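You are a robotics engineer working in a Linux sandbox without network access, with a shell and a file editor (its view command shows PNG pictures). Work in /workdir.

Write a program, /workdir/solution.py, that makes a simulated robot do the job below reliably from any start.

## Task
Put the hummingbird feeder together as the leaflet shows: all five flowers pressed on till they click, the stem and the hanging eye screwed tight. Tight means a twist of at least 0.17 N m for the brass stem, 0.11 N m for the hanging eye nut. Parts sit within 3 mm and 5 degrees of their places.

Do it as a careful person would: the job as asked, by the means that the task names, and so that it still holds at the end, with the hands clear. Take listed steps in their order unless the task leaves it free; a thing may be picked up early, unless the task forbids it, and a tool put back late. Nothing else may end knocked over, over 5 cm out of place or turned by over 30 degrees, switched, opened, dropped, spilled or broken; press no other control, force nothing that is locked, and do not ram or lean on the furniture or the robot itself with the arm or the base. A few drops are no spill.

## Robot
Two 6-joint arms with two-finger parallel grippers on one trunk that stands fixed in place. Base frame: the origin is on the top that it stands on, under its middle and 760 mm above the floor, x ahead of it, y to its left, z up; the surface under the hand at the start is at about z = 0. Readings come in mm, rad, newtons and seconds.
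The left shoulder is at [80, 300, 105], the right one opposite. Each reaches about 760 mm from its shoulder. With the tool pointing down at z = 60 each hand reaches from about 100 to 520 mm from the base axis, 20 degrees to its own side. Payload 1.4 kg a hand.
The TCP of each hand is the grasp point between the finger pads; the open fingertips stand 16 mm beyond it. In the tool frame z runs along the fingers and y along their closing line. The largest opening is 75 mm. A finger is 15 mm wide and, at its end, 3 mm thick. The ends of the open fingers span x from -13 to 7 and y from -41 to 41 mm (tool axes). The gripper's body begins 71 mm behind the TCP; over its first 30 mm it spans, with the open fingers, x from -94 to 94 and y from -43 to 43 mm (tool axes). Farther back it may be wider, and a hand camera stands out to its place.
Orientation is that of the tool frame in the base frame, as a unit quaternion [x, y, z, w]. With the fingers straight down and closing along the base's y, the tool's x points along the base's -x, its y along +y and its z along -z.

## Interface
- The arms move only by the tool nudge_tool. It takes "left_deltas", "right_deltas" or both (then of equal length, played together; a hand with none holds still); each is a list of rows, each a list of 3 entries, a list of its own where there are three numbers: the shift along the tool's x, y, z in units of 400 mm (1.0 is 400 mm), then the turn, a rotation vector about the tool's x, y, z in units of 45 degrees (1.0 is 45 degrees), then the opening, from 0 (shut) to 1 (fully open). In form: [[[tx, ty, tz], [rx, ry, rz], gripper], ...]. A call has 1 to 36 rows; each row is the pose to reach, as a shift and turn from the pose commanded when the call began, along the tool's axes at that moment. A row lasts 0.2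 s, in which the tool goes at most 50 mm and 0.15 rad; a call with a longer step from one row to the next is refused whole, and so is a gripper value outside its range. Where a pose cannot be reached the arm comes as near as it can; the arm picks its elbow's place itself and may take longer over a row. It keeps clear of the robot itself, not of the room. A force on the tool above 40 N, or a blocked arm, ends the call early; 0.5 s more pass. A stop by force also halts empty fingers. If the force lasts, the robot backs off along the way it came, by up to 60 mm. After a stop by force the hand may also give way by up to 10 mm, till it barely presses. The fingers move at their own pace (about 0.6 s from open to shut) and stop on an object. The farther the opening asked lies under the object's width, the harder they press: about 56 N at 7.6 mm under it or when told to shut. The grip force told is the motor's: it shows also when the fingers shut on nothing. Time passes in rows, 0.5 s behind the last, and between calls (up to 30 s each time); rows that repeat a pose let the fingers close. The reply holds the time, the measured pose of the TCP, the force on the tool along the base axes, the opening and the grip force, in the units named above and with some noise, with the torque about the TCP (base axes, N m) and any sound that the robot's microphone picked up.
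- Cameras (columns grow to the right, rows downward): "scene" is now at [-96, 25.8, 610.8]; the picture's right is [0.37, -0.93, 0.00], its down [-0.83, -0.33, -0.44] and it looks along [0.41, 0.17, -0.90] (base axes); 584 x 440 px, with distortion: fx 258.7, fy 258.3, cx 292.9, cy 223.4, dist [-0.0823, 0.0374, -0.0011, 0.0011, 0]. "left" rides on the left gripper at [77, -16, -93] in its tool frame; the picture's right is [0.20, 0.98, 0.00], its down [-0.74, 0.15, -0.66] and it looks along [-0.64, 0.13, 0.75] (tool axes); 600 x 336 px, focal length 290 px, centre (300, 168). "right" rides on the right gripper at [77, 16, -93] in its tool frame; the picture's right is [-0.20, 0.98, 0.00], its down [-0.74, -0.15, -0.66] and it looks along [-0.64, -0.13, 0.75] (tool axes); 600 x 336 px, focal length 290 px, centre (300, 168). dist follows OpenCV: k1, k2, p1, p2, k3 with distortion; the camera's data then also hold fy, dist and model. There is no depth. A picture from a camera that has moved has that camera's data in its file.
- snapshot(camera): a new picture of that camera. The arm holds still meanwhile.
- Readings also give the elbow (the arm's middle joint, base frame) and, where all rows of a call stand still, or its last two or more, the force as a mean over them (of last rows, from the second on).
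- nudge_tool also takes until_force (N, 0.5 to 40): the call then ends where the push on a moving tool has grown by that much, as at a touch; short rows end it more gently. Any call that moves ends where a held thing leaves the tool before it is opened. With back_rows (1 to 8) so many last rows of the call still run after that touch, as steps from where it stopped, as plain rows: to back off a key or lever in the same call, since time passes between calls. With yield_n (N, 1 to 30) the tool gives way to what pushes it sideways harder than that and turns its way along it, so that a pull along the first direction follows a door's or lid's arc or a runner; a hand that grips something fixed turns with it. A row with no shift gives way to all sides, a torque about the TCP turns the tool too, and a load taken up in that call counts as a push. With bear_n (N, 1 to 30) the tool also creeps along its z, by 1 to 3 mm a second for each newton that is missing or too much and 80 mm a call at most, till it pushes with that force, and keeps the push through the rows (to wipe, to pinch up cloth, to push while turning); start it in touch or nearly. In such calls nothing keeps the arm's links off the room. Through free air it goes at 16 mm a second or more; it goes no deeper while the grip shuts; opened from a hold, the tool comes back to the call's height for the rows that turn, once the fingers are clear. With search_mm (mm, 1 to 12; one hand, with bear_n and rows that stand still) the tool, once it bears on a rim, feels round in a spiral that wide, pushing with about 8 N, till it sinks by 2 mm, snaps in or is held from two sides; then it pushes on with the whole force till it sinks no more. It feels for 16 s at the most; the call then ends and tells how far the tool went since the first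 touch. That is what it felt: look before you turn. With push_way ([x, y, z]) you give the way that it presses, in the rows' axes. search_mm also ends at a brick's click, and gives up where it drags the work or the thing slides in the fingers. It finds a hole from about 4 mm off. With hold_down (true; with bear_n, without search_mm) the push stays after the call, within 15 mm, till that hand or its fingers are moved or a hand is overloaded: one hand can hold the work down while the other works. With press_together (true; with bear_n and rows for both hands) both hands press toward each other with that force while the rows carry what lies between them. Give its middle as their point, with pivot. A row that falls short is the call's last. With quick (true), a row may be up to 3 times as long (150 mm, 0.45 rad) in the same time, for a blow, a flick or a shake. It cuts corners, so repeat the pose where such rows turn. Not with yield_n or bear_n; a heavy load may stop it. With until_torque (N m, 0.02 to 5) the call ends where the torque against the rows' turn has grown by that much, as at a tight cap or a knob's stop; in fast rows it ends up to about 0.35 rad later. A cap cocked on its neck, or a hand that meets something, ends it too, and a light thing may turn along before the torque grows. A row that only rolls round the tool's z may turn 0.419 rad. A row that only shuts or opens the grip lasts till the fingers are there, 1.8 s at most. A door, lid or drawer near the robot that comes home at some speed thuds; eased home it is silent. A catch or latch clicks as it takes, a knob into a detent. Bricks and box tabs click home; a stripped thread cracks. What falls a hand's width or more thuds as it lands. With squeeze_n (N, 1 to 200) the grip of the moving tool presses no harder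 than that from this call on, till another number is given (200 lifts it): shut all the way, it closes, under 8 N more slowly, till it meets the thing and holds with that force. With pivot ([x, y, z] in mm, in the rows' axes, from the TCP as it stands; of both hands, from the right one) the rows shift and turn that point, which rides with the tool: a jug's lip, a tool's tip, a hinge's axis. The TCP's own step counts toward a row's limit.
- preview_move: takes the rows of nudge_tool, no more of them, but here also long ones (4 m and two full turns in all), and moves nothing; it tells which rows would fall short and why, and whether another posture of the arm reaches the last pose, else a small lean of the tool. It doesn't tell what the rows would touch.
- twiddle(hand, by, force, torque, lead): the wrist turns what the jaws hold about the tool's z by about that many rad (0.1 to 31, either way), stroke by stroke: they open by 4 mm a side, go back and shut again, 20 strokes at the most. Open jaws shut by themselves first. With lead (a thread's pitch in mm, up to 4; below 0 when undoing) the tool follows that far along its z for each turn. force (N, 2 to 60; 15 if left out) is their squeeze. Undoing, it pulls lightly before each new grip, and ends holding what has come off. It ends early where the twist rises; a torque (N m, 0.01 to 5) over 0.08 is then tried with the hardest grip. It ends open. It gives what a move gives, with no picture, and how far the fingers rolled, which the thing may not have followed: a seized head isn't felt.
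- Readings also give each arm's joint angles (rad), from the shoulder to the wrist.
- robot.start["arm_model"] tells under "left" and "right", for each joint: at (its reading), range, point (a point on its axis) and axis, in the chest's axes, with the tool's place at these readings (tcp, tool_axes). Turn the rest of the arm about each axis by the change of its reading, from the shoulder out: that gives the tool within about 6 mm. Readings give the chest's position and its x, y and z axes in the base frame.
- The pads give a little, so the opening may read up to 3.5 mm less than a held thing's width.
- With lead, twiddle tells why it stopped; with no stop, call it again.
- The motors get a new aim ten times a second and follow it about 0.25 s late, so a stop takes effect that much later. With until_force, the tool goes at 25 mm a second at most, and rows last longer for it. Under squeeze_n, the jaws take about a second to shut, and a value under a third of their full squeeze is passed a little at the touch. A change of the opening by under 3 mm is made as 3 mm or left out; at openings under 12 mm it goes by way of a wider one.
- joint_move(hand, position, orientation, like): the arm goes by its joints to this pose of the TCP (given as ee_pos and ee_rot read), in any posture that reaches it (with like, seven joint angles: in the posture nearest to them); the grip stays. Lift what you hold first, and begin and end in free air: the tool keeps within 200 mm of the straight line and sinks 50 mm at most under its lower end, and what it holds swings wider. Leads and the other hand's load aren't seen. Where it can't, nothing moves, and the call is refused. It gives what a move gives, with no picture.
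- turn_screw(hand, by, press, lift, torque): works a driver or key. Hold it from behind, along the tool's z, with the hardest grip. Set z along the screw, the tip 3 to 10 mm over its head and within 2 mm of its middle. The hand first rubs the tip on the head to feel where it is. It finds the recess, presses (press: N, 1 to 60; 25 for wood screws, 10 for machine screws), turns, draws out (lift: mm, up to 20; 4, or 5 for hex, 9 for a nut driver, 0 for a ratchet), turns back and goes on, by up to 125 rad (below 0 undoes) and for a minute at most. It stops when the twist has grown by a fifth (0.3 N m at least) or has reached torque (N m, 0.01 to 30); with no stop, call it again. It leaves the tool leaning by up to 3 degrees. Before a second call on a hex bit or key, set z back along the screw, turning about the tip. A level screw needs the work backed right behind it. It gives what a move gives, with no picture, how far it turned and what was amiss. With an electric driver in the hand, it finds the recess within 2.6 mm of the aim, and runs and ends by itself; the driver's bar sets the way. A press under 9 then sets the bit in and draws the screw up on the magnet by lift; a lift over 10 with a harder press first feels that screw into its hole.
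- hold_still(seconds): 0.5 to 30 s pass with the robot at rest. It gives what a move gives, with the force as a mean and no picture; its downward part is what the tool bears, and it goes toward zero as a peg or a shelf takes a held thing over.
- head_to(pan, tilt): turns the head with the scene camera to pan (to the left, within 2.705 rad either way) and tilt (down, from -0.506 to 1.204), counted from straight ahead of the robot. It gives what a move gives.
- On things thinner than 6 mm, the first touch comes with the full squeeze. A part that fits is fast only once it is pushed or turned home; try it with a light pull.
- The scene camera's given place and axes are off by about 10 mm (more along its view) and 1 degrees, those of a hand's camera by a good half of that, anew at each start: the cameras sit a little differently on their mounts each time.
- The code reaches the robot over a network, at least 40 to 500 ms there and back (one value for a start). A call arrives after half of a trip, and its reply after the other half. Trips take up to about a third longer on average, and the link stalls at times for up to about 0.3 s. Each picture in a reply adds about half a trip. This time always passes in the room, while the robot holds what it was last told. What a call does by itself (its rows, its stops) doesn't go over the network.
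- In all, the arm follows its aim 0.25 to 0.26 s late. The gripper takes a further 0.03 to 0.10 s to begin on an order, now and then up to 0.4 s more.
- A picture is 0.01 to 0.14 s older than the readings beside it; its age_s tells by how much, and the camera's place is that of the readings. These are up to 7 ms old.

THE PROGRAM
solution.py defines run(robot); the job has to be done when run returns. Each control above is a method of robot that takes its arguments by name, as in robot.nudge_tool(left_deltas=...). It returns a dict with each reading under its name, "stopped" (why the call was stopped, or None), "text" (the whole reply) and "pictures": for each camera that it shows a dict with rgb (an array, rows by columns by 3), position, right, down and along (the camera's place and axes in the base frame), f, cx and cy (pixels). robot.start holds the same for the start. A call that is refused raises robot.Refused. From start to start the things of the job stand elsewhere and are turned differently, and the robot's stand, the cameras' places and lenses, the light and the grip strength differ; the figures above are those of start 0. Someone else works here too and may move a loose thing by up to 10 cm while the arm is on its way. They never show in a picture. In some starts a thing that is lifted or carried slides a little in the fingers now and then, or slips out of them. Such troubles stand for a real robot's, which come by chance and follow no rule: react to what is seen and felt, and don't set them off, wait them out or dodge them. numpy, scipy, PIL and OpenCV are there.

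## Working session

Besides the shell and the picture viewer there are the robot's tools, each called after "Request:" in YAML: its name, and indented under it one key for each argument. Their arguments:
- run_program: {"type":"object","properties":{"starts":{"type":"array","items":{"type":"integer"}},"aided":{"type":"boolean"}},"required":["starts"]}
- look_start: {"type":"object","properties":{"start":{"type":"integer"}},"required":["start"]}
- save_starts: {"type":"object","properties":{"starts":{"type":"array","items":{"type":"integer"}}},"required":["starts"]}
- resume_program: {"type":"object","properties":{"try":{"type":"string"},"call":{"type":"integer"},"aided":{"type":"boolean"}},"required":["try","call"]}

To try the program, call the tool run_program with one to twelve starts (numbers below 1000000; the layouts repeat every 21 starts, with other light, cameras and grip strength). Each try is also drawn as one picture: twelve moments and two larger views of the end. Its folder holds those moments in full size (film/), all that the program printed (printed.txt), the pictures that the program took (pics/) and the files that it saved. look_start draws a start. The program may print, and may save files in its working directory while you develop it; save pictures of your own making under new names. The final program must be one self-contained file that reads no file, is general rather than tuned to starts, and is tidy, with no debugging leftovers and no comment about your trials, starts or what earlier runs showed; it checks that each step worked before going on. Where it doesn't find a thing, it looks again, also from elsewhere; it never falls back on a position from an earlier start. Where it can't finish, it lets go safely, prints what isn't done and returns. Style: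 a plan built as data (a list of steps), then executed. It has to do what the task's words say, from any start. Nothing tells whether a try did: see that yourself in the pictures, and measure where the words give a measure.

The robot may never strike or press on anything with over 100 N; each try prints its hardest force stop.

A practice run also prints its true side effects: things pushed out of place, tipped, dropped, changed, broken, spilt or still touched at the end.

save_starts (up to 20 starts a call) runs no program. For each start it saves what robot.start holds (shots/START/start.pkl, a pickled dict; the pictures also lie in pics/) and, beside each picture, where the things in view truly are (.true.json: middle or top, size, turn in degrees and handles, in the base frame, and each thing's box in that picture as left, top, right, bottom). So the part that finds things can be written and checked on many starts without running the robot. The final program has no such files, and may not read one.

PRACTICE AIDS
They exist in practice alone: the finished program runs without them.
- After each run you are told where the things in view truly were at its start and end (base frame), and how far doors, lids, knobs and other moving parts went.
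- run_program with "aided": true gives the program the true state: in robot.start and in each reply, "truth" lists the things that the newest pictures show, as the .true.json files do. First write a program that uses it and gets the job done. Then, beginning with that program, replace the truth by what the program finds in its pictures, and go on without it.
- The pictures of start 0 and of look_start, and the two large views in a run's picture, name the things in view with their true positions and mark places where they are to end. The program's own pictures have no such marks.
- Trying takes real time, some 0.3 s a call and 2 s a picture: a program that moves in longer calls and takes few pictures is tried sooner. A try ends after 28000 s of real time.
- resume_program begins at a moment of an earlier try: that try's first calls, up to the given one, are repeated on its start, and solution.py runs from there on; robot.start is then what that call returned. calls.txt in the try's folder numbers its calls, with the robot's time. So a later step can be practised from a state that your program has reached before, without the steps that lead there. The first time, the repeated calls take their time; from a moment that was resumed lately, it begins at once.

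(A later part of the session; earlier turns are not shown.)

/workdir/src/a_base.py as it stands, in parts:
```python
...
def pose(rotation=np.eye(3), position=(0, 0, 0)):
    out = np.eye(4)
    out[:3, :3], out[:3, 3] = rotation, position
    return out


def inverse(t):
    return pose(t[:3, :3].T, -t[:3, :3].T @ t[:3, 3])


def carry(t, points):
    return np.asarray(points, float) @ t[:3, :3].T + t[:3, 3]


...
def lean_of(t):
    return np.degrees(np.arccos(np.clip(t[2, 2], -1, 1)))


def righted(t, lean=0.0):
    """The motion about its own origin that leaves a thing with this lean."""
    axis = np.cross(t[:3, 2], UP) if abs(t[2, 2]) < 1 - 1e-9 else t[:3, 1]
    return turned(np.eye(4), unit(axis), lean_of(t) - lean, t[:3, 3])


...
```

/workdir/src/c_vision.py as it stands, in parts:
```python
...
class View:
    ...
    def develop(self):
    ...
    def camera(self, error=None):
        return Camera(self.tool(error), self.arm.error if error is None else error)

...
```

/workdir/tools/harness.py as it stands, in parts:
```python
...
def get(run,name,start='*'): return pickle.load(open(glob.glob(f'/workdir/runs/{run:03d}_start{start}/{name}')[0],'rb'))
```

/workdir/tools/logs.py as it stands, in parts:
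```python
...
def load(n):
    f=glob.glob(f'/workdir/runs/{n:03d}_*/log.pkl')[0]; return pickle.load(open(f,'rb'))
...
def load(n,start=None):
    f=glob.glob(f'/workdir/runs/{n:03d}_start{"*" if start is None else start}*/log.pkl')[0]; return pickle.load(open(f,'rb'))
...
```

```bash
cd /workdir; cat > /tmp/t20.py <<'EOF'
import sys; sys.path.insert(0,'/workdir/tools')
from shapefit import *
for run,st in ((30,7),(30,2),(29,7)):
    V=get(run,'views.pkl',st); arm=V[0].arm; new=pickle.load(open(f'/tmp/err{run}_{st}.pkl','rb'))
    for v in V[14:]:
        for f in v.fits:
            if f['name']=='basin' and f['why']=='inspect' or f['name']=='cover' and f['why']=='sight_held' and f['support']>.5 and v.n<110:
                arm.error=np.r_[v.error,0,0][:14]; c0=v.camera().pose; arm.error=new; v.develop(); M=v.camera().pose@inverse(c0)
                t=M@f['pose']
                if f['name']=='basin': t=righted(t)@t
                r=fit(v,SHAPES[f['name']],t,[3,3,3,0,0,0] if f['name']=='basin' else [3,3,3,2,2,5])
                T=next(t for t in v.truth if t['name']=='feeder '+f['name'])
                print(run,st,v.n,f['name'],'%.2f'%r.support,(carry(r.pose,(34.5 if f['name']=='basin' else 15)*UP)-T['centre']+[0,0,.5*(f['name']=='basin')]).round(1),T['tilt'],'%.1f'%lean_of(r.pose))
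EOF
python3 /tmp/t20.py; cat tools/tfind.py; python3 - <<'EOF'
import glob,json
for s in range(21):
    f=glob.glob(f'/workdir/shots/{s}/pics/*scene.true.json')
    if not f: print(s,'none'); continue
    T=[t for g in glob.glob(f'/workdir/shots/{s}/pics/*.true.json') for t in (lambda d:d if isinstance(d,list) else d.get('things',d))(json.load(open(g)))]
    d={}
    for t in T:
        n=t['name'].split()[-1]
        if n in('stem','nut','basin','cover','parts','cup') and t['name'] not in ('walnut',): d[n]=(*[int(a) for a in t['centre']],t.get('tilt'),int(t['yaw']))
    print(s,d)
EOF
```

```text
30 7 48 basin 0.95 [2.1 3.3 0.8] 0 0.0
30 7 58 cover 0.69 [2.2 4.9 2.8] 1 1.0
30 7 61 cover 0.65 [2.3 4.4 2.4] 1 1.0
30 7 69 cover 0.62 [0.8 3.4 0.2] 2 2.4
30 7 73 cover 0.68 [2.3 5.4 2.7] 1 0.8
30 7 76 cover 0.74 [2.3 4.3 2.3] 1 0.7
30 7 82 cover 0.65 [1.2 3.8 0.2] 3 2.8
30 7 86 cover 0.60 [2.  5.8 3.1] 6 4.9
30 7 89 cover 0.65 [1.7 4.5 3.1] 1 0.6
30 7 97 cover 0.78 [1.9 3.6 0.2] 5 5.0
30 7 101 cover 0.56 [2.3 5.7 2.2] 9 8.2
30 7 104 cover 0.78 [1.8 3.3 2.9] 2 1.1
30 2 48 basin 0.92 [-1.2  1.1 -0.9] 0 0.0
30 2 57 cover 0.76 [-1.8  2.7  1.2] 1 1.1
30 2 60 cover 0.68 [-2.2  2.1  1.5] 2 1.8
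30 2 65 cover 0.74 [-3.   1.9 -0.4] 3 2.6
30 2 69 cover 0.73 [-2.   2.7  1.6] 1 0.9
30 2 72 cover 0.77 [-1.7  1.7  1.3] 1 1.4
30 2 78 cover 0.75 [-2.5  2.1 -0.8] 2 1.5
30 2 82 cover 0.78 [-1.9  2.4  1.6] 4 3.8
30 2 85 cover 0.76 [-2.2  1.9  1.7] 2 1.5
30 2 91 cover 0.71 [-2.1  1.7 -0.9] 2 2.2
30 2 95 cover 0.70 [-2.2  3.1  1. ] 6 5.6
30 2 98 cover 0.73 [-2.8  2.1  2.2] 2 1.4
30 2 103 cover 0.70 [-2.2  1.7 -1.1] 2 1.5
30 2 107 cover 0.73 [-2.1  2.4  1.5] 3 2.7
29 7 48 basin 0.94 [ 1.3  3.4 -0.9] 0 0.0
29 7 58 cover 0.66 [2.1 5.1 0.5] 2 1.4
29 7 61 cover 0.61 [1.6 4.3 0.4] 1 0.6
29 7 69 cover 0.70 [ 1.3  3.9 -0.2] 0 0.5
import sys; sys.path.insert(0,'/workdir/tools')
from harness import *
from logs import *
F=build(); globals().update({k:v for k,v in F.__dict__.items() if not k.startswith('__')})
MID={'basin':34.5,'cover':15,'flower':8.3,'stem':49,'cup':13.8,'nut':20.3}
for d in sorted(glob.glob('/workdir/runs/02[78]_*')):
    if len(sys.argv)>1 and d.split('start')[-1] not in sys.argv[1:]: continue
    arm,V,T=pickle.load(open(d+'/views.pkl','rb')); V=V[:14]
    for v in V: v.develop()
    t0=time.time(); things,fits=find(V,{k:v.count for k,v in KINDS.items()}); print(d[-9:],len(things),'%.1fs'%(time.time()-t0),len(fits))
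    for t in sorted(things,key=lambda t:t.kind):
        m=carry(t.pose,MID[t.kind]*UP); tr=min(T['flowers'].values(),key=lambda f:np.linalg.norm(f['centre']-m)) if t.kind=='flower' else T[t.kind]
        print(f'   {t.kind} s{t.support:.2f} foot {foot(t.kind,t.pose):.1f} lean {lean_of(t.pose):.0f}/{tr["tilt"]}',end=';')
    print('\n   others',[(k,round(float(f.support),2),f.pose[:3,3].round().astype(int).tolist()) for k,f in fits if f.support>0.5 and not any(t.pose is f.pose for t in things)])
0 {'basin': (217, -129, 35, 0, 30), 'cover': (175, 430, 15, 0, -91), 'cup': (300, 237, 18, 0, -90), 'stem': (300, 142, 53, 0, 0), 'nut': (230, 140, 24, 0, 0), 'parts': (240, 202, 8, 0, -90)}
1 {'basin': (271, -123, 35, 0, 151), 'cover': (327, 428, 15, 0, -93), 'cup': (396, 249, 18, 0, 64), 'stem': (404, 167, 15, 92, 125), 'nut': (330, 140, 24, 0, 0), 'parts': (340, 202, 8, 0, -90)}
2 {'basin': (336, -116, 35, 0, 100), 'cover': (293, 447, 15, 0, 165), 'cup': (394, 275, 18, 0, -64), 'stem': (395, 172, 15, 92, -120), 'nut': (401, 115, 16, 90, -96), 'parts': (340, 202, 8, 0, -90)}
3 {'basin': (332, -73, 35, 0, 172), 'cover': (325, 421, 15, 0, -96), 'cup': (392, 227, 18, 0, 158), 'stem': (400, 142, 53, 0, 0), 'nut': (330, 140, 24, 0, 0), 'parts': (340, 202, 8, 0, -90)}
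4 {'basin': (320, -123, 35, 0, 50), 'cover': (297, 447, 15, 0, 106), 'cup': (398, 269, 18, 0, -68), 'stem': (400, 142, 53, 0, 0), 'parts': (340, 202, 8, 0, -90)}
5 {'basin': (315, -95, 35, 0, 164), 'cover': (324, 429, 15, 0, -88), 'cup': (400, 237, 18, 0, -90), 'stem': (400, 142, 53, 0, 0), 'parts': (340, 202, 8, 0, -90)}
6 {'basin': (331, -137, 35, 0, -45), 'cover': (317, 421, 15, 0, 95), 'cup': (400, 237, 18, 0, -90), 'stem': (400, 142, 53, 0, 0), 'nut': (330, 140, 24, 0, 0), 'parts': (340, 202, 8, 0, -90)}
7 {'basin': (344, -86, 35, 0, -89), 'cover': (321, 417, 15, 0, -97), 'cup': (400, 237, 18, 0, -90), 'stem': (400, 142, 53, 0, 0), 'nut': (330, 140, 24, 0, 0), 'parts': (340, 202, 8, 0, -90)}
8 {'basin': (278, -118, 35, 0, 110), 'cover': (319, 447, 15, 0, -106), 'cup': (405, 212, 18, 0, -81), 'stem': (400, 142, 53, 0, 0), 'nut': (318, 129, 16, 90, -80), 'parts': (340, 202, 8, 0, -90)}
9 {'basin': (263, -142, 35, 0, 5), 'cover': (284, 421, 15, 0, -89), 'cup': (350, 237, 18, 0, -90), 'stem': (337, 170, 15, 92, -20), 'nut': (280, 140, 24, 0, 0), 'parts': (290, 202, 8, 0, -90)}
10 {'basin': (272, -150, 35, 0, 167), 'cover': (337, 411, 15, 0, -89), 'cup': (397, 216, 18, 0, -49), 'stem': (400, 142, 53, 0, 0), 'nut': (354, 135, 16, 90, 127), 'parts': (340, 202, 8, 0, -90)}
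11 {'basin': (185, -134, 35, 0, 66), 'cover': (218, 435, 15, 0, -94), 'cup': (300, 237, 18, 0, -90), 'stem': (294, 163, 15, 92, 64), 'nut': (230, 140, 24, 0, 0), 'parts': (240, 202, 8, 0, -90)}
12 {'basin': (308, -121, 35, 0, -72), 'cover': (309, 429, 15, 0, -101), 'cup': (400, 237, 18, 0, -90), 'stem': (400, 142, 53, 0, 0), 'nut': (330, 140, 24, 0, 0), 'parts': (340, 202, 8, 0, -90)}
13 {'basin': (302, -139, 35, 0, -60), 'cover': (309, 410, 15, 0, -3), 'cup': (406, 212, 18, 0, -63), 'stem': (400, 142, 53, 0, 0), 'nut': (330, 140, 24, 0, 0), 'parts': (340, 202, 8, 0, -90)}
14 {'basin': (265, -91, 35, 0, -144), 'cover': (300, 431, 15, 0, 96), 'cup': (400, 237, 18, 0, -90), 'stem': (400, 142, 53, 0, 0), 'nut': (350, 123, 16, 90, 122), 'parts': (340, 202, 8, 0, -90)}
15 {'basin': (293, -133, 35, 0, 12), 'cover': (316, 440, 15, 0, 171), 'cup': (400, 237, 18, 0, -90), 'stem': (407, 189, 16, 91, 20), 'nut': (330, 140, 24, 0, 0), 'parts': (340, 202, 8, 0, -90)}
16 {'basin': (325, -132, 35, 0, -9), 'cover': (316, 425, 15, 0, -79), 'cup': (401, 215, 18, 0, -92), 'stem': (370, 166, 15, 92, 104), 'nut': (328, 121, 24, 0, -2), 'parts': (339, 182, 8, 0, -92)}
17 {'basin': (331, -95, 35, 0, 174), 'cover': (282, 443, 15, 0, -12), 'cup': (407, 270, 18, 0, -159), 'stem': (400, 142, 53, 0, 0), 'nut': (322, 128, 16, 90, 109), 'parts': (340, 202, 8, 0, -90)}
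18 {'basin': (273, -94, 35, 0, 3), 'cover': (313, 428, 15, 0, -90), 'cup': (408, 214, 18, 0, -52), 'stem': (405, 141, 53, 0, 4), 'nut': (336, 135, 24, 0, 4), 'parts': (341, 197, 8, 0, -86)}
19 {'basin': (293, -99, 35, 0, 161), 'cover': (269, 411, 15, 0, -94), 'cup': (350, 237, 18, 0, -90), 'stem': (350, 142, 53, 0, 0), 'parts': (290, 202, 8, 0, -90)}
20 {'basin': (264, -117, 35, 0, -160), 'cover': (253, 433, 15, 0, -20), 'cup': (350, 237, 18, 0, -90), 'stem': (350, 142, 53, 0, 0), 'nut': (280, 140, 24, 0, 0), 'parts': (290, 202, 8, 0, -90)}
```

```bash
cd /workdir; ls; wc -l src/*; cat src/a_base.py src/b_arm.py
```

```text
old
pics
runs
shots
solution.py
src
start0
tools
view
  117 src/a_base.py
  230 src/b_arm.py
  163 src/c_vision.py
  110 src/d_calib.py
  159 src/e_shapes.py
  158 src/f_find.py
  179 src/g_motion.py
  414 src/h_job.py
 1530 total
"""Puts the hummingbird feeder together with the left arm, guided by its hand camera.

The arm first calibrates itself on the parts it sees. Each part is then found by its outline,
picked up, measured in the fingers against its seat in one picture, and set on, pressed or screwed.
"""
from dataclasses import dataclass, field
from functools import lru_cache
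from itertools import groupby, product

import cv2
import numpy as np
from scipy import ndimage as ndi
from scipy.spatial import ConvexHull
from scipy.spatial.transform import Rotation

# ---------------------------------------------------------------- geometry (mm, degrees)

UP = np.array([0.0, 0.0, 1.0])


def unit(v):
    v = np.asarray(v, float)
    return v / np.maximum(np.linalg.norm(v, axis=-1, keepdims=True), 1e-12)


def spin(axis, degrees):
    return cv2.Rodrigues(np.radians(degrees) * np.asarray(axis, float))[0]


def rotvec(matrix):
    return Rotation.from_matrix(matrix).as_rotvec()


def pose(rotation=np.eye(3), position=(0, 0, 0)):
    out = np.eye(4)
    out[:3, :3], out[:3, 3] = rotation, position
    return out


def inverse(t):
    return pose(t[:3, :3].T, -t[:3, :3].T @ t[:3, 3])


def carry(t, points):
    return np.asarray(points, float) @ t[:3, :3].T + t[:3, 3]


def shifted(t, offset):
    return pose(t[:3, :3], t[:3, 3] + offset)


def turned(t, axis, degrees, about):
    r = spin(axis, degrees)
    return pose(r, about - r @ about) @ t


def angle_between(a, b):
    return np.arccos(np.clip((np.trace(a[:3, :3].T @ b[:3, :3]) - 1) / 2, -1, 1))


def between(a, b, share):
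    w = rotvec(a[:3, :3].T @ b[:3, :3])
    return pose(a[:3, :3] @ spin(np.degrees(w), share), a[:3, 3] + share * (b[:3, 3] - a[:3, 3]))


def heading(degrees):
    return np.array([np.cos(np.radians(degrees)), np.sin(np.radians(degrees)), 0.0])


def bearing(v):
    return np.degrees(np.arctan2(v[1], v[0]))


def wrap(degrees):
    return (degrees + 180) % 360 - 180


def lean_of(t):
    return np.degrees(np.arccos(np.clip(t[2, 2], -1, 1)))


def righted(t, lean=0.0):
    """The motion about its own origin that leaves a thing with this lean."""
    axis = np.cross(t[:3, 2], UP) if abs(t[2, 2]) < 1 - 1e-9 else t[:3, 1]
    return turned(np.eye(4), unit(axis), lean_of(t) - lean, t[:3, 3])


def hand_rotation(azimuth, tilt, lean=0.0):
    """Camera facing along the azimuth, fingers tilted forward from straight down."""
    down = np.diag([-1.0, 1.0, -1.0])
    return spin(UP, azimuth) @ spin([0, 1, 0], -tilt) @ spin([1, 0, 0], lean) @ down


def solve(residuals, x, scale, rounds=10):
    """Robust least squares; returns the solution and its residuals."""
    def cost(r):
        return np.log1p((r / scale) ** 2).sum()

    x = np.array(x, float)
    r = residuals(x)
    for _ in range(rounds):
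        jac = np.stack([(residuals(x + 1e-4 * e) - r) / 1e-4 for e in np.eye(len(x))], 1)
        weighted = jac / (1 + (r / scale) ** 2)[:, None]
        step = np.linalg.solve(weighted.T @ jac + 1e-9 * np.eye(len(x)), weighted.T @ r)
        for share in (1, 0.4, 0.1):
            trial = residuals(x - share * step)
            if cost(trial) < cost(r):
                break
        else:
            break
        gain = cost(r) - cost(trial)
        x, r = x - share * step, trial
        if gain < 1e-4 * cost(r):
            break
    return x, r


# ---------------------------------------------------------------- the arm

JOINTS = [0, 1, 3, 4, 5, 6]
FRICTION_LAG = np.array([5, 8, 9, 6.5, 6, 7.5]) * 1e-3
STIFFNESS = np.array([80, 80, 80, 10, 10, 10])
SHAKE = (2.4, -2.2, 2, -1.8, 1.6, -1.4, 1.3, -1.2, 1.1, -1, 0.9, -0.8, 0.7, -0.5, 0)
SHAKE_WAY = np.array([1, 1, -1, 1, 1, 1])
FULL_OPENING = 75.0
TIP = 14.6
CAMERA_MOUNT = pose(Rotation.from_matrix(np.array(
    [[0.2028, 0.9792, 0], [-0.7383, 0.153, -0.6569], [-0.6433, 0.133, 0.754]]).T).as_matrix(),
    [77.4, -15.9, -92.6])
FOCAL, CENTRE = 290.2, np.array([299.5, 167.5])

# What calibration finds: offsets of joints 2 to 6, the base's height, the camera's shift and turn, the base's tilt.
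OFFSETS, HEIGHT, CAMERA, TILT = slice(0, 5), 5, slice(6, 12), slice(12, 14)
USUAL_ERROR = np.array([1.0, 0, 0, 0, 0, 0, 0, 0, 0, 0, 0, 0, -0.1, -1.15])
ERROR_SPREAD = np.array([0.8, 1.5, 3, 3, 3, 5, 4, 4, 7, 0.6, 0.6, 0.6, 0.15, 0.25])
JOINT_PLAY = np.radians([0.15, 0.05, 0.05, 0.1, 0.18, 0.1])


class Trouble(Exception):
    """A step did not go as it should."""


class Camera:
    def __init__(self, tool, error):
        e = error[CAMERA]
        self.pose = tool @ CAMERA_MOUNT @ pose(spin(e[3:6], 1), e[:3])
        self.position = self.pose[:3, 3]

    def local(self, points):
        return (np.asarray(points, float) - self.position) @ self.pose[:3, :3]

    def project(self, points):
        p = self.local(points)
        return CENTRE + FOCAL * p[..., :2] / np.maximum(p[..., 2:], 1.0)

    def rays(self, pixels):
        p = (np.asarray(pixels, float) - CENTRE) / FOCAL
        return np.concatenate([p, np.ones_like(p[..., :1])], -1) @ self.pose[:3, :3].T

    def at_height(self, pixels, z):
        rays = self.rays(pixels)
        reach = (z - self.position[2]) / np.minimum(rays[..., 2], -1e-3)
        return self.position + rays * reach[..., None]


class Arm:
    """The left arm, moved by true poses: its calibration stands between them and the motors."""

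    def __init__(self, robot):
        self.robot, self.reply = robot, robot.start
        model = robot.start["arm_model"]["left"]
        chest = np.array(robot.start["chest position"])
        self.rest = np.array(model["at"])[JOINTS]
        self.limits = np.array(model["range"])[JOINTS]
        self.points = np.array(model["point"])[JOINTS] + chest
        self.axes = unit(np.array(model["axis"])[JOINTS])
        self.home = pose(Rotation.from_matrix(np.array(model["tool_axes"]).T).as_matrix(),
                         np.array(model["tcp"]) + chest)
        self.error = USUAL_ERROR
        self.opening, self.clicks = FULL_OPENING, 0
        self.take_stock()

    def forward(self, q, jacobian=False):
        t, points, axes = np.eye(4), [], []
        for point, axis, angle in zip(self.points, self.axes, np.degrees(q - self.rest)):
            points.append(carry(t, point))
            axes.append(t[:3, :3] @ axis)
            r = spin(axis, angle)
            t = t @ pose(r, point - r @ point)
        t = t @ self.home
        if jacobian:
            return t, np.vstack([np.cross(axes, t[:3, 3] - points).T, 200 * np.array(axes).T])
        return t

    def offsets(self, error):
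        return np.radians(np.r_[0, error[OFFSETS]])

    def stand(self, error):
        """The motion that takes the arm's base to where it truly is."""
        return shifted(turned(np.eye(4), np.r_[error[TILT], 0], 1, self.points[0]), error[HEIGHT] * UP)

    def joints_for(self, target, near=None):
        """Joint readings at which the tool truly has this pose, or None if out of reach."""
        target = inverse(self.stand(self.error)) @ target
        if near is None:
            q = self.rest.copy()
            q[0] = -np.radians(self.outward(target[:3, 3]))
        else:
            q = near + self.offsets(self.error)
        for _ in range(40):
            t, jac = self.forward(q, True)
            miss = np.r_[target[:3, 3] - t[:3, 3], 200 * rotvec(target[:3, :3] @ t[:3, :3].T)]
            if np.abs(miss).max() < 0.01:
                q = q - self.offsets(self.error)
                return q if self.leeway(q) > 0.03 else None
            step = np.linalg.solve(jac.T @ jac + 25 * np.eye(6), jac.T @ miss)
            q = q + step * min(1, 0.4 / np.abs(step).max())
        return None

    def leeway(self, q):
        return min((q - self.limits[:, 0]).min(), (self.limits[:, 1] - q).min())

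    def outward(self, point):
        return bearing(np.asarray(point)[:2] - self.points[0, :2])

    def joints(self):
        return np.array(self.reply["left_joint angles"])[JOINTS]

    def read_pose(self):
        return pose(self.forward(self.joints())[:3, :3], self.reply["left_ee_pos"])

    def correct(self, read, q, error=None):
        error = self.error if error is None else error
        return self.stand(error) @ self.forward(q + self.offsets(error)) @ inverse(self.forward(q)) @ read

    def pose_at(self, q):
        return self.stand(self.error) @ self.forward(q + self.offsets(self.error))

    def where(self):
        return self.correct(self.read_pose(), self.joints())

    def width(self):
        return self.reply["left_opening"]

    def twist(self):
        """The clockwise twist in N m: the mean of the reading and of what the wrist's lag tells."""
        return (self.reply["left_moment"][2] + STIFFNESS[5] * (self.joints()[5] - self.aim[5])) / 2

    def take_stock(self):
        """Takes the place where the arm rests for the place it is told to be."""
        self.command, self.lead, self.push = self.read_pose(), np.zeros(6), 0.0
        self.aim = self.joints()
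        for _ in range(2):
            t, jac = self.forward(self.aim, True)
            self.aim = self.aim + np.linalg.pinv(jac) @ np.r_[self.command[:3, 3] - t[:3, 3], 0, 0, 0]

    def send(self, rows, **options):
        self.reply = self.robot.nudge_tool(left_deltas=rows, **options)
        self.clicks += "snap" in self.reply["text"]

    def play(self, postures, **options):
        """Sends joint postures as rows of tool poses. Tells whether a stop that was asked for came."""
        poses = [self.command]
        for goal in map(self.forward, postures):
            last = poses[-1]
            count = int(max(np.linalg.norm(goal[:3, 3] - last[:3, 3]) / 45, angle_between(last, goal) / 0.14)) + 1
            poses += [between(last, goal, i / count) for i in range(1, count)] + [goal]
        for first in range(1, len(poses), 36):
            batch = poses[first:first + 36]
            steps = [inverse(self.command) @ t for t in batch]
            rows = [[(s[:3, 3] / 400).tolist(), (rotvec(s[:3, :3]) / (np.pi / 4)).tolist(),
                     float(self.opening / FULL_OPENING)] for s in steps]
            self.send(rows, **options)
            if self.reply["stopped"]:
                self.take_stock()
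                if "until_torque" in options and "torque" in self.reply["stopped"]:
                    return True
                raise Trouble(self.reply["stopped"])
            self.command = batch[-1]
        return False

    def track(self, waypoints, step=30.0, start=None):
        """Joint postures along straight lines through true poses, or None if out of reach."""
        q, postures = self.aim if start is None else start, []
        here = self.pose_at(q)
        for goal in waypoints:
            far = np.linalg.norm(goal[:3, 3] - here[:3, 3])
            count = int(max(far / step, angle_between(here, goal) / min(0.11, step / 120))) + 1
            for i in range(count):
                q = self.joints_for(between(here, goal, (i + 1) / count), q)
                if q is None:
                    return None
                postures.append(q)
            here = goal
        return postures + [q]

    def follow(self, postures, push=0.0, settle=False, **options):
        """Goes through postures, each joint led by its friction, and comes to push down with so many N.

        Settling shakes the friction off at the end.
        """
        rows = []
        for q, newtons in zip(postures, np.linspace(self.push, push, len(postures) + 1)[1:]):
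            self.lead = np.clip(self.lead + (q - self.aim) / 1e-3, -1, 1)
            self.aim = q
            rows.append(q + self.lead * FRICTION_LAG - newtons * self.forward(q, True)[1][2] / 1000 / STIFFNESS)
        if settle:
            rows += [self.aim + a * SHAKE_WAY * FRICTION_LAG for a in SHAKE]
        self.push = push
        stopped = self.play(rows, **options)
        if settle:
            self.take_stock()
        return stopped

    def move(self, *waypoints, step=30.0, **options):
        postures = self.track(waypoints, step)
        if postures is None:
            raise Trouble("a pose is out of reach")
        return self.follow(postures, **options)

    def home_in(self, goal):
        """Creeps till the readings show the tool right over or at the goal. Gives the pose that was aimed at."""
        aimed = goal
        for _ in range(4):
            self.move(aimed, step=2)
            miss = (goal - self.where())[:3, 3] * [1, 1, 0]
            if np.linalg.norm(miss) < 0.45:
                break
            aimed = shifted(aimed, 0.8 * miss)
        return aimed

    def press(self, newtons):
        self.follow([self.aim] * (2 + int(abs(newtons - self.push) / 3)), newtons)

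    def grip(self, opening, **options):
        self.opening = min(opening, FULL_OPENING)
        row = [[0, 0, 0], [0, 0, 0], float(self.opening / FULL_OPENING)]
        self.send([row] * 3, **options)
        return self.width()

    def look(self):
        picture = self.robot.snapshot(camera="left")["pictures"]["left"]
        axes = np.array([picture["right"], picture["down"], picture["along"]]).T
        camera = pose(Rotation.from_matrix(axes).as_matrix(), picture["position"])
        return View(self, picture["rgb"], camera @ inverse(CAMERA_MOUNT))
```

```bash
cd /workdir; cat src/c_vision.py src/d_calib.py
```

```text
# ---------------------------------------------------------------- pictures

# One finger in the tool frame, y counted from its pad: the edges that the camera sees, and its bulk.
FINGER = np.array([[6.18, 3.12, 14.61], [6.53, 7.57, -11.75], [7.0, 23.16, -50],
                   [6.18, 0, 14.61], [-5.92, 0, 14.61], [-47.68, 2.52, -31]])
FINGER_EDGES = ((0, 1, 8, 1), (1, 2, 10, 1), (3, 4, 3, -1), (4, 5, 14, -1))
FINGER_KNEE = [[6.5, 7.6, -11.8], [6.5, 0, -11.8], [-30, 1.4, -11.8], [-30, 7.6, -11.8]]
FINGER_BULK = (np.array([[6.2, 3.1, TIP], [6.2, 0, TIP], [-5.9, 0, TIP], [-5.9, 3.1, TIP]] + FINGER_KNEE),
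               np.array(FINGER_KNEE + [[7, 31, -69], [7, 0, -69], [-82, 3, -69], [-82, 20, -69]]))
PALM = np.array([[x, y, z] for x in (-94, 10) for y in (-45, 45) for z in (-68, -100)])
SIZE = (336, 600)


def sample(image, pixels):
    p = np.asarray(pixels, np.float32)
    values = ndi.map_coordinates(image, [p[..., 1].ravel(), p[..., 0].ravel()], order=1, mode="nearest")
    return values.reshape(p.shape[:-1])


def nearest(image, pixels):
    cols, rows = np.moveaxis(np.clip(np.rint(pixels), 0, [SIZE[1] - 1, SIZE[0] - 1]).astype(int), -1, 0)
    return image[rows, cols]


def covered(mask, pixels):
    return nearest(mask, pixels) > 0


def blur(image, sigma):
    return cv2.GaussianBlur(image.astype(np.float32), (0, 0), sigma)


def circle(radius, count=32):
    return radius * np.array([heading(a) for a in np.arange(count) * 360 / count])


def paint(pieces, camera, mask=None):
    """The pixels covered by convex pieces."""
    mask = np.zeros(SIZE, np.uint8) if mask is None else mask
    for piece in pieces:
        corners = np.clip(camera.project(piece), -3000, 3000)
        cv2.fillConvexPoly(mask, cv2.convexHull(np.rint(corners * 16).astype(np.int32)), 1, shift=4)
    return mask


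def hand_pieces(width):
    return [(piece + [0, width / 2, 0]) * [1, side, 1] for piece in FINGER_BULK for side in (1, -1)] + [PALM]


def find_edges(image, pixels, normals, reach):
    """Where the image rises most steeply along each normal, and how steeply."""
    t = np.arange(-reach - 1, reach + 1.01, 0.5)
    v = sample(image, pixels[:, None] + normals[:, None] * t[None, :, None])
    g = v[:, 2:] - v[:, :-2]
    g, t = 0.25 * g[:, :-2] + 0.5 * g[:, 1:-1] + 0.25 * g[:, 2:], t[2:-2]
    k, i = np.clip(g.argmax(1), 1, len(t) - 2), np.arange(len(pixels))
    a, b, c = g[i, k - 1], g[i, k], g[i, k + 1]
    at = t[k] + 0.5 * np.clip(0.5 * (a - c) / np.minimum(a - 2 * b + c, -1e-9), -0.5, 0.5)
    return pixels + normals * at[:, None], b * ((b >= a) & (b >= c))


class View:
    """A hand picture with the readings it was taken at. The grey fingers give its white balance."""

    def __init__(self, arm, rgb, read):
        self.arm, self.rgb, self.read = arm, rgb, read
        self.q, self.width = arm.joints(), arm.width()
        self.develop()

    def develop(self):
        hand = paint(hand_pieces(self.width), Camera(np.eye(4), self.arm.error))
        self.hidden = cv2.dilate(hand, np.ones((5, 5), np.uint8)) > 0
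        grey = np.median(self.rgb[cv2.erode(hand, np.ones((25, 25), np.uint8)) > 0], axis=0) + 4
        r, g, b = np.moveaxis(blur(self.rgb, 0.6) * (grey.mean() / grey).astype(np.float32), 2, 0)
        self.ratio = {"red": np.log((r + 8) / (g + 8)), "yellow": np.log((g + 8) / (b + 8))}
        self.tint = {colour: 0.9 * np.tanh(ratio / 0.9) for colour, ratio in self.ratio.items()}
        self.channels = r, g, b
        self.mask = {"red": (self.ratio["red"] > 0.55) & (self.ratio["yellow"] < 0.35),
                     "yellow": self.ratio["yellow"] > 0.55}
        self.solid = {colour: ndi.binary_fill_holes(ndi.binary_closing(mask, iterations=2) | mask)
                      for colour, mask in self.mask.items()}

    def tool(self, error=None):
        return self.arm.correct(self.read, self.q, error)

    def camera(self, error=None):
        return Camera(self.tool(error), self.arm.error if error is None else error)

    def sees(self, pixels):
        inside = (np.abs(pixels - CENTRE) < CENTRE - 2).all(-1)
        return inside & ~covered(self.hidden, pixels)


def round_spots(view, image, within, z, radius, ring):
    """Level round spots at height z that are brighter than all round them: centres and contrasts."""
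    camera = view.camera()
    bump = blur(image, 1.3) - blur(image, 4.0)
    rows, cols = np.nonzero((bump == ndi.maximum_filter(bump, 5)) & (bump > 0.03) & within)
    centres = camera.at_height(np.c_[cols, rows], z)
    centres = centres[np.linalg.norm(centres - camera.position, axis=1) < 450]
    grid = np.c_[np.mgrid[-1:1.01:0.125, -1:1.01:0.125].reshape(2, -1).T * ring, np.zeros(289)]
    grid = grid[np.linalg.norm(grid, axis=1) < ring]
    core, contrast = np.linalg.norm(grid, axis=1) < 0.6 * radius, np.zeros(0)
    for _ in range(4 if len(centres) else 0):
        inner = sample(image, camera.project(centres[:, None] + grid))
        outer = sample(image, camera.project(centres[:, None] + circle(ring, 16)))
        level, peak = np.median(outer, axis=1), inner[:, core].mean(1)
        w = np.clip((inner - level[:, None]) / np.maximum(peak - level, 1e-3)[:, None] - 0.3, 0, 0.5) + 1e-9
        centres = centres + w @ grid / w.sum(1)[:, None]
        contrast = peak - np.sort(outer, axis=1)[:, -2]
    keep = []
    for i in np.argsort(-contrast):
        apart = all(np.linalg.norm(centres[i] - centres[j]) > ring for j in keep)
        if apart and view.sees(camera.project(centres[i] + circle(radius, 8))).all():
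            keep.append(i)
    return centres[keep], contrast[keep]


# ---------------------------------------------------------------- marks on the parts

TRAY_FLOOR = 4.0
EYE_Z = 14.5
SPIGOT_Z, SPIGOT_RING = 20.5, 51.0


def flower_eyes(view, z):
    """Centres of orange discs at height z that have yellow petals all round."""
    yellow = view.mask["yellow"]
    centres, contrast = round_spots(view, view.ratio["red"], view.solid["yellow"], z, 4.4, 7.5)
    centres = centres[contrast > 0.2]
    petals = view.camera().project(centres[:, None] + circle(11, 16))
    seen = view.sees(petals)
    return centres[(covered(yellow, petals) & seen).sum(1) > 0.85 * seen.sum(1)]


def dark_dots(view, z):
    """Centres and contrasts of dark dots on red at height z, such as the spigots' bores."""
    dark = -np.log(blur(view.rgb[..., 0], 0.5) + 20)
    dots, contrast = round_spots(view, dark, ndi.binary_erosion(view.solid["red"], iterations=2), z, 2.2, 3.9)
    return dots[contrast > 0.06], contrast[contrast > 0.06]


def spigot_dots(view, z, slack):
    """The dark dots at height z that make the cover's ring of five."""
    dots, contrast = dark_dots(view, z)
    best, found = 0, np.zeros((0, 3))
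    for a in dots:
        for b in dots:
            for apart in (72, 144):
                chord = np.linalg.norm(b - a)
                if abs(chord / (2 * SPIGOT_RING * np.sin(np.radians(apart / 2))) - 1) > slack / 40:
                    continue
                centre = (a + b) / 2 + np.cross(UP, b - a) / 2 / np.tan(np.radians(apart / 2))
                ring = centre + np.array([spin(UP, 72 * k) @ (a - centre) for k in range(5)])
                gaps = np.linalg.norm(ring[:, None] - dots, axis=2)
                hit = gaps.min(1) < slack
                on_red = covered(view.solid["red"], view.camera().project(centre + circle(35, 12))).mean()
                score = (np.minimum(contrast[gaps.argmin(1)], 0.3) + 0.3 - 0.1 * gaps.min(1) / slack)[hit].sum()
                if hit.sum() >= 3 and on_red > 0.5 and score > best:
                    best, found = score, dots[gaps.argmin(1)[hit]]
    return found


# ---------------------------------------------------------------- calibration

def finger_outline(width, camera):
    """Points on the open fingers' outline in the tool frame, their pixels and outward normals."""
    points, ways = [], []
    for side in (1, -1):
        corners = (FINGER + [0, width / 2, 0]) * [1, side, 1]
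        for a, b, count, sense in FINGER_EDGES:
            share = (np.arange(count) + 0.8) / (count + 0.6)
            points.append(corners[a] + share[:, None] * (corners[b] - corners[a]))
            ways.append(np.tile((corners[b] - corners[a]) * side * sense, (count, 1)))
    points = np.concatenate(points)
    pixels = camera.project(points)
    along = unit(camera.project(points + 1e-3 * np.concatenate(ways)) - pixels)
    return points, pixels, np.c_[along[:, 1], -along[:, 0]]


def finger_misfit(edges, error):
    miss = Camera(np.eye(4), error).project(edges[:, :3]) - edges[:, 3:5]
    return (miss * edges[:, 5:]).sum(1) * min(1, np.sqrt(40 / len(edges)))


def fit_mount(views):
    """Finds the camera's place on the hand from the fingers. Returns it and the edges used."""
    images = [np.log(blur(v.rgb[..., 0], 0.6) + 25) for v in views]
    soft = [blur(image, 1.5) for image in images[:4]]
    grid = np.mgrid[-14:14.1, -14:14.1].reshape(2, -1).T
    best, error = -np.inf, None
    for depth in range(-24, 25, 4):
        trial = USUAL_ERROR.copy()
        trial[CAMERA][2] = depth
        camera, total = Camera(np.eye(4), trial), 0
        for view, image in zip(views, soft):
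            points, pixels, normals = finger_outline(view.width, camera)
            moved = pixels - grid[:, None] * FOCAL / camera.local(points)[None, :, 2:]
            rise = sample(image, moved + 2 * normals) - sample(image, moved - 2 * normals)
            total = total + np.clip(rise, -0.1, 0.25).sum(1)
        if total.max() > best:
            trial[CAMERA][:2] = grid[total.argmax()]
            best, error = total.max(), trial
    for reach in (6, 4, 2, 2):
        found = []
        for view, image in zip(views, images):
            points, pixels, normals = finger_outline(view.width, Camera(np.eye(4), error))
            pixels, rise = find_edges(image, pixels, normals, reach)
            found.append(np.c_[points, pixels, normals][rise > 0.04])
        edges = np.concatenate(found)
        error, _ = solve(lambda e: np.r_[finger_misfit(edges, e), 0.3 * (e - USUAL_ERROR) / ERROR_SPREAD], error, 0.5, 5)
    return error, edges


def group(points, gate):
    """Labels points so that those of one height within the gate of a group's middle share a label."""
    labels, middles = np.zeros(len(points), int), []
    for i, p in enumerate(points):
        gaps = [np.linalg.norm((p - m) * [1, 1, 100]) for m in middles]
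        if not gaps or min(gaps) > gate:
            labels[i] = len(middles)
            middles.append(p)
        else:
            labels[i] = np.argmin(gaps)
            middles[labels[i]] = points[:i + 1][labels[:i + 1] == labels[i]].mean(0)
    return labels, np.array(middles)


def whitening(view, points, noise):
    """Weights for a view's pixel errors that allow for the play in the arm's joints."""
    camera, tcp = view.camera(), view.tool()[:3, 3]
    _, jac = view.arm.forward(view.q, True)
    moves = [camera.project(points + play * (j[:3] + np.cross(j[3:] / 200, points - tcp))) - camera.project(points)
             for j, play in zip(jac.T, JOINT_PLAY)]
    moves = np.reshape(moves, (6, -1))
    values, vectors = np.linalg.eigh(moves.T @ moves + noise ** 2 * np.eye(2 * len(points)))
    return vectors / np.sqrt(values) @ vectors.T


def calibrate(arm, views):
    """Finds the errors with which flower eyes and spigot dots stay put from view to view.

    Returns how many sightings agree with that.
    """
    arm.error, edges = fit_mount(views)
    count = len(arm.error)
    for gate, noise in ((22, 1.5), (8, 0.3), (4, 0.1)):
        seen = []
        for view in views:
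            view.develop()
            points = np.r_[flower_eyes(view, TRAY_FLOOR + EYE_Z), spigot_dots(view, SPIGOT_Z, min(gate, 7))]
            if len(points):
                seen.append((view, points, view.camera().project(points), whitening(view, points, noise)))
        if len(seen) < 3:
            return 0
        labels, marks = group(np.concatenate([s[1] for s in seen]), gate)
        labels = np.split(labels, np.cumsum([len(s[1]) for s in seen])[:-1])
        pairs = {(a, b) for own in labels for a in own for b in own if a < b and min(marks[[a, b], 2]) > SPIGOT_Z - 1}
        a, b = np.array(sorted(pairs), int).reshape(-1, 2).T
        chords = 2 * SPIGOT_RING * np.sin(np.radians(np.where(np.linalg.norm(marks[a] - marks[b], axis=1) < 78, 36, 72)))

        def residuals(x):
            error, places = x[:count], np.c_[x[count:].reshape(-1, 2), marks[:, 2]]
            misses = [weights @ (view.camera(error).project(places[own]) - pixels).ravel()
                      for (view, _, pixels, weights), own in zip(seen, labels)]
            return np.r_[np.concatenate(misses), (np.linalg.norm(places[a] - places[b], axis=1) - chords) / noise,
                         finger_misfit(edges, error) / 0.25, (error - USUAL_ERROR) / ERROR_SPREAD]

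        x, r = solve(residuals, np.r_[arm.error, marks[:, :2].ravel()], 4.0, 8)
        arm.error, labels = x[:count], np.concatenate(labels)
    return ((np.abs(r[:2 * len(labels)]).reshape(-1, 2).max(1) < 3.5) & (np.bincount(labels)[labels] > 1)).sum()
```

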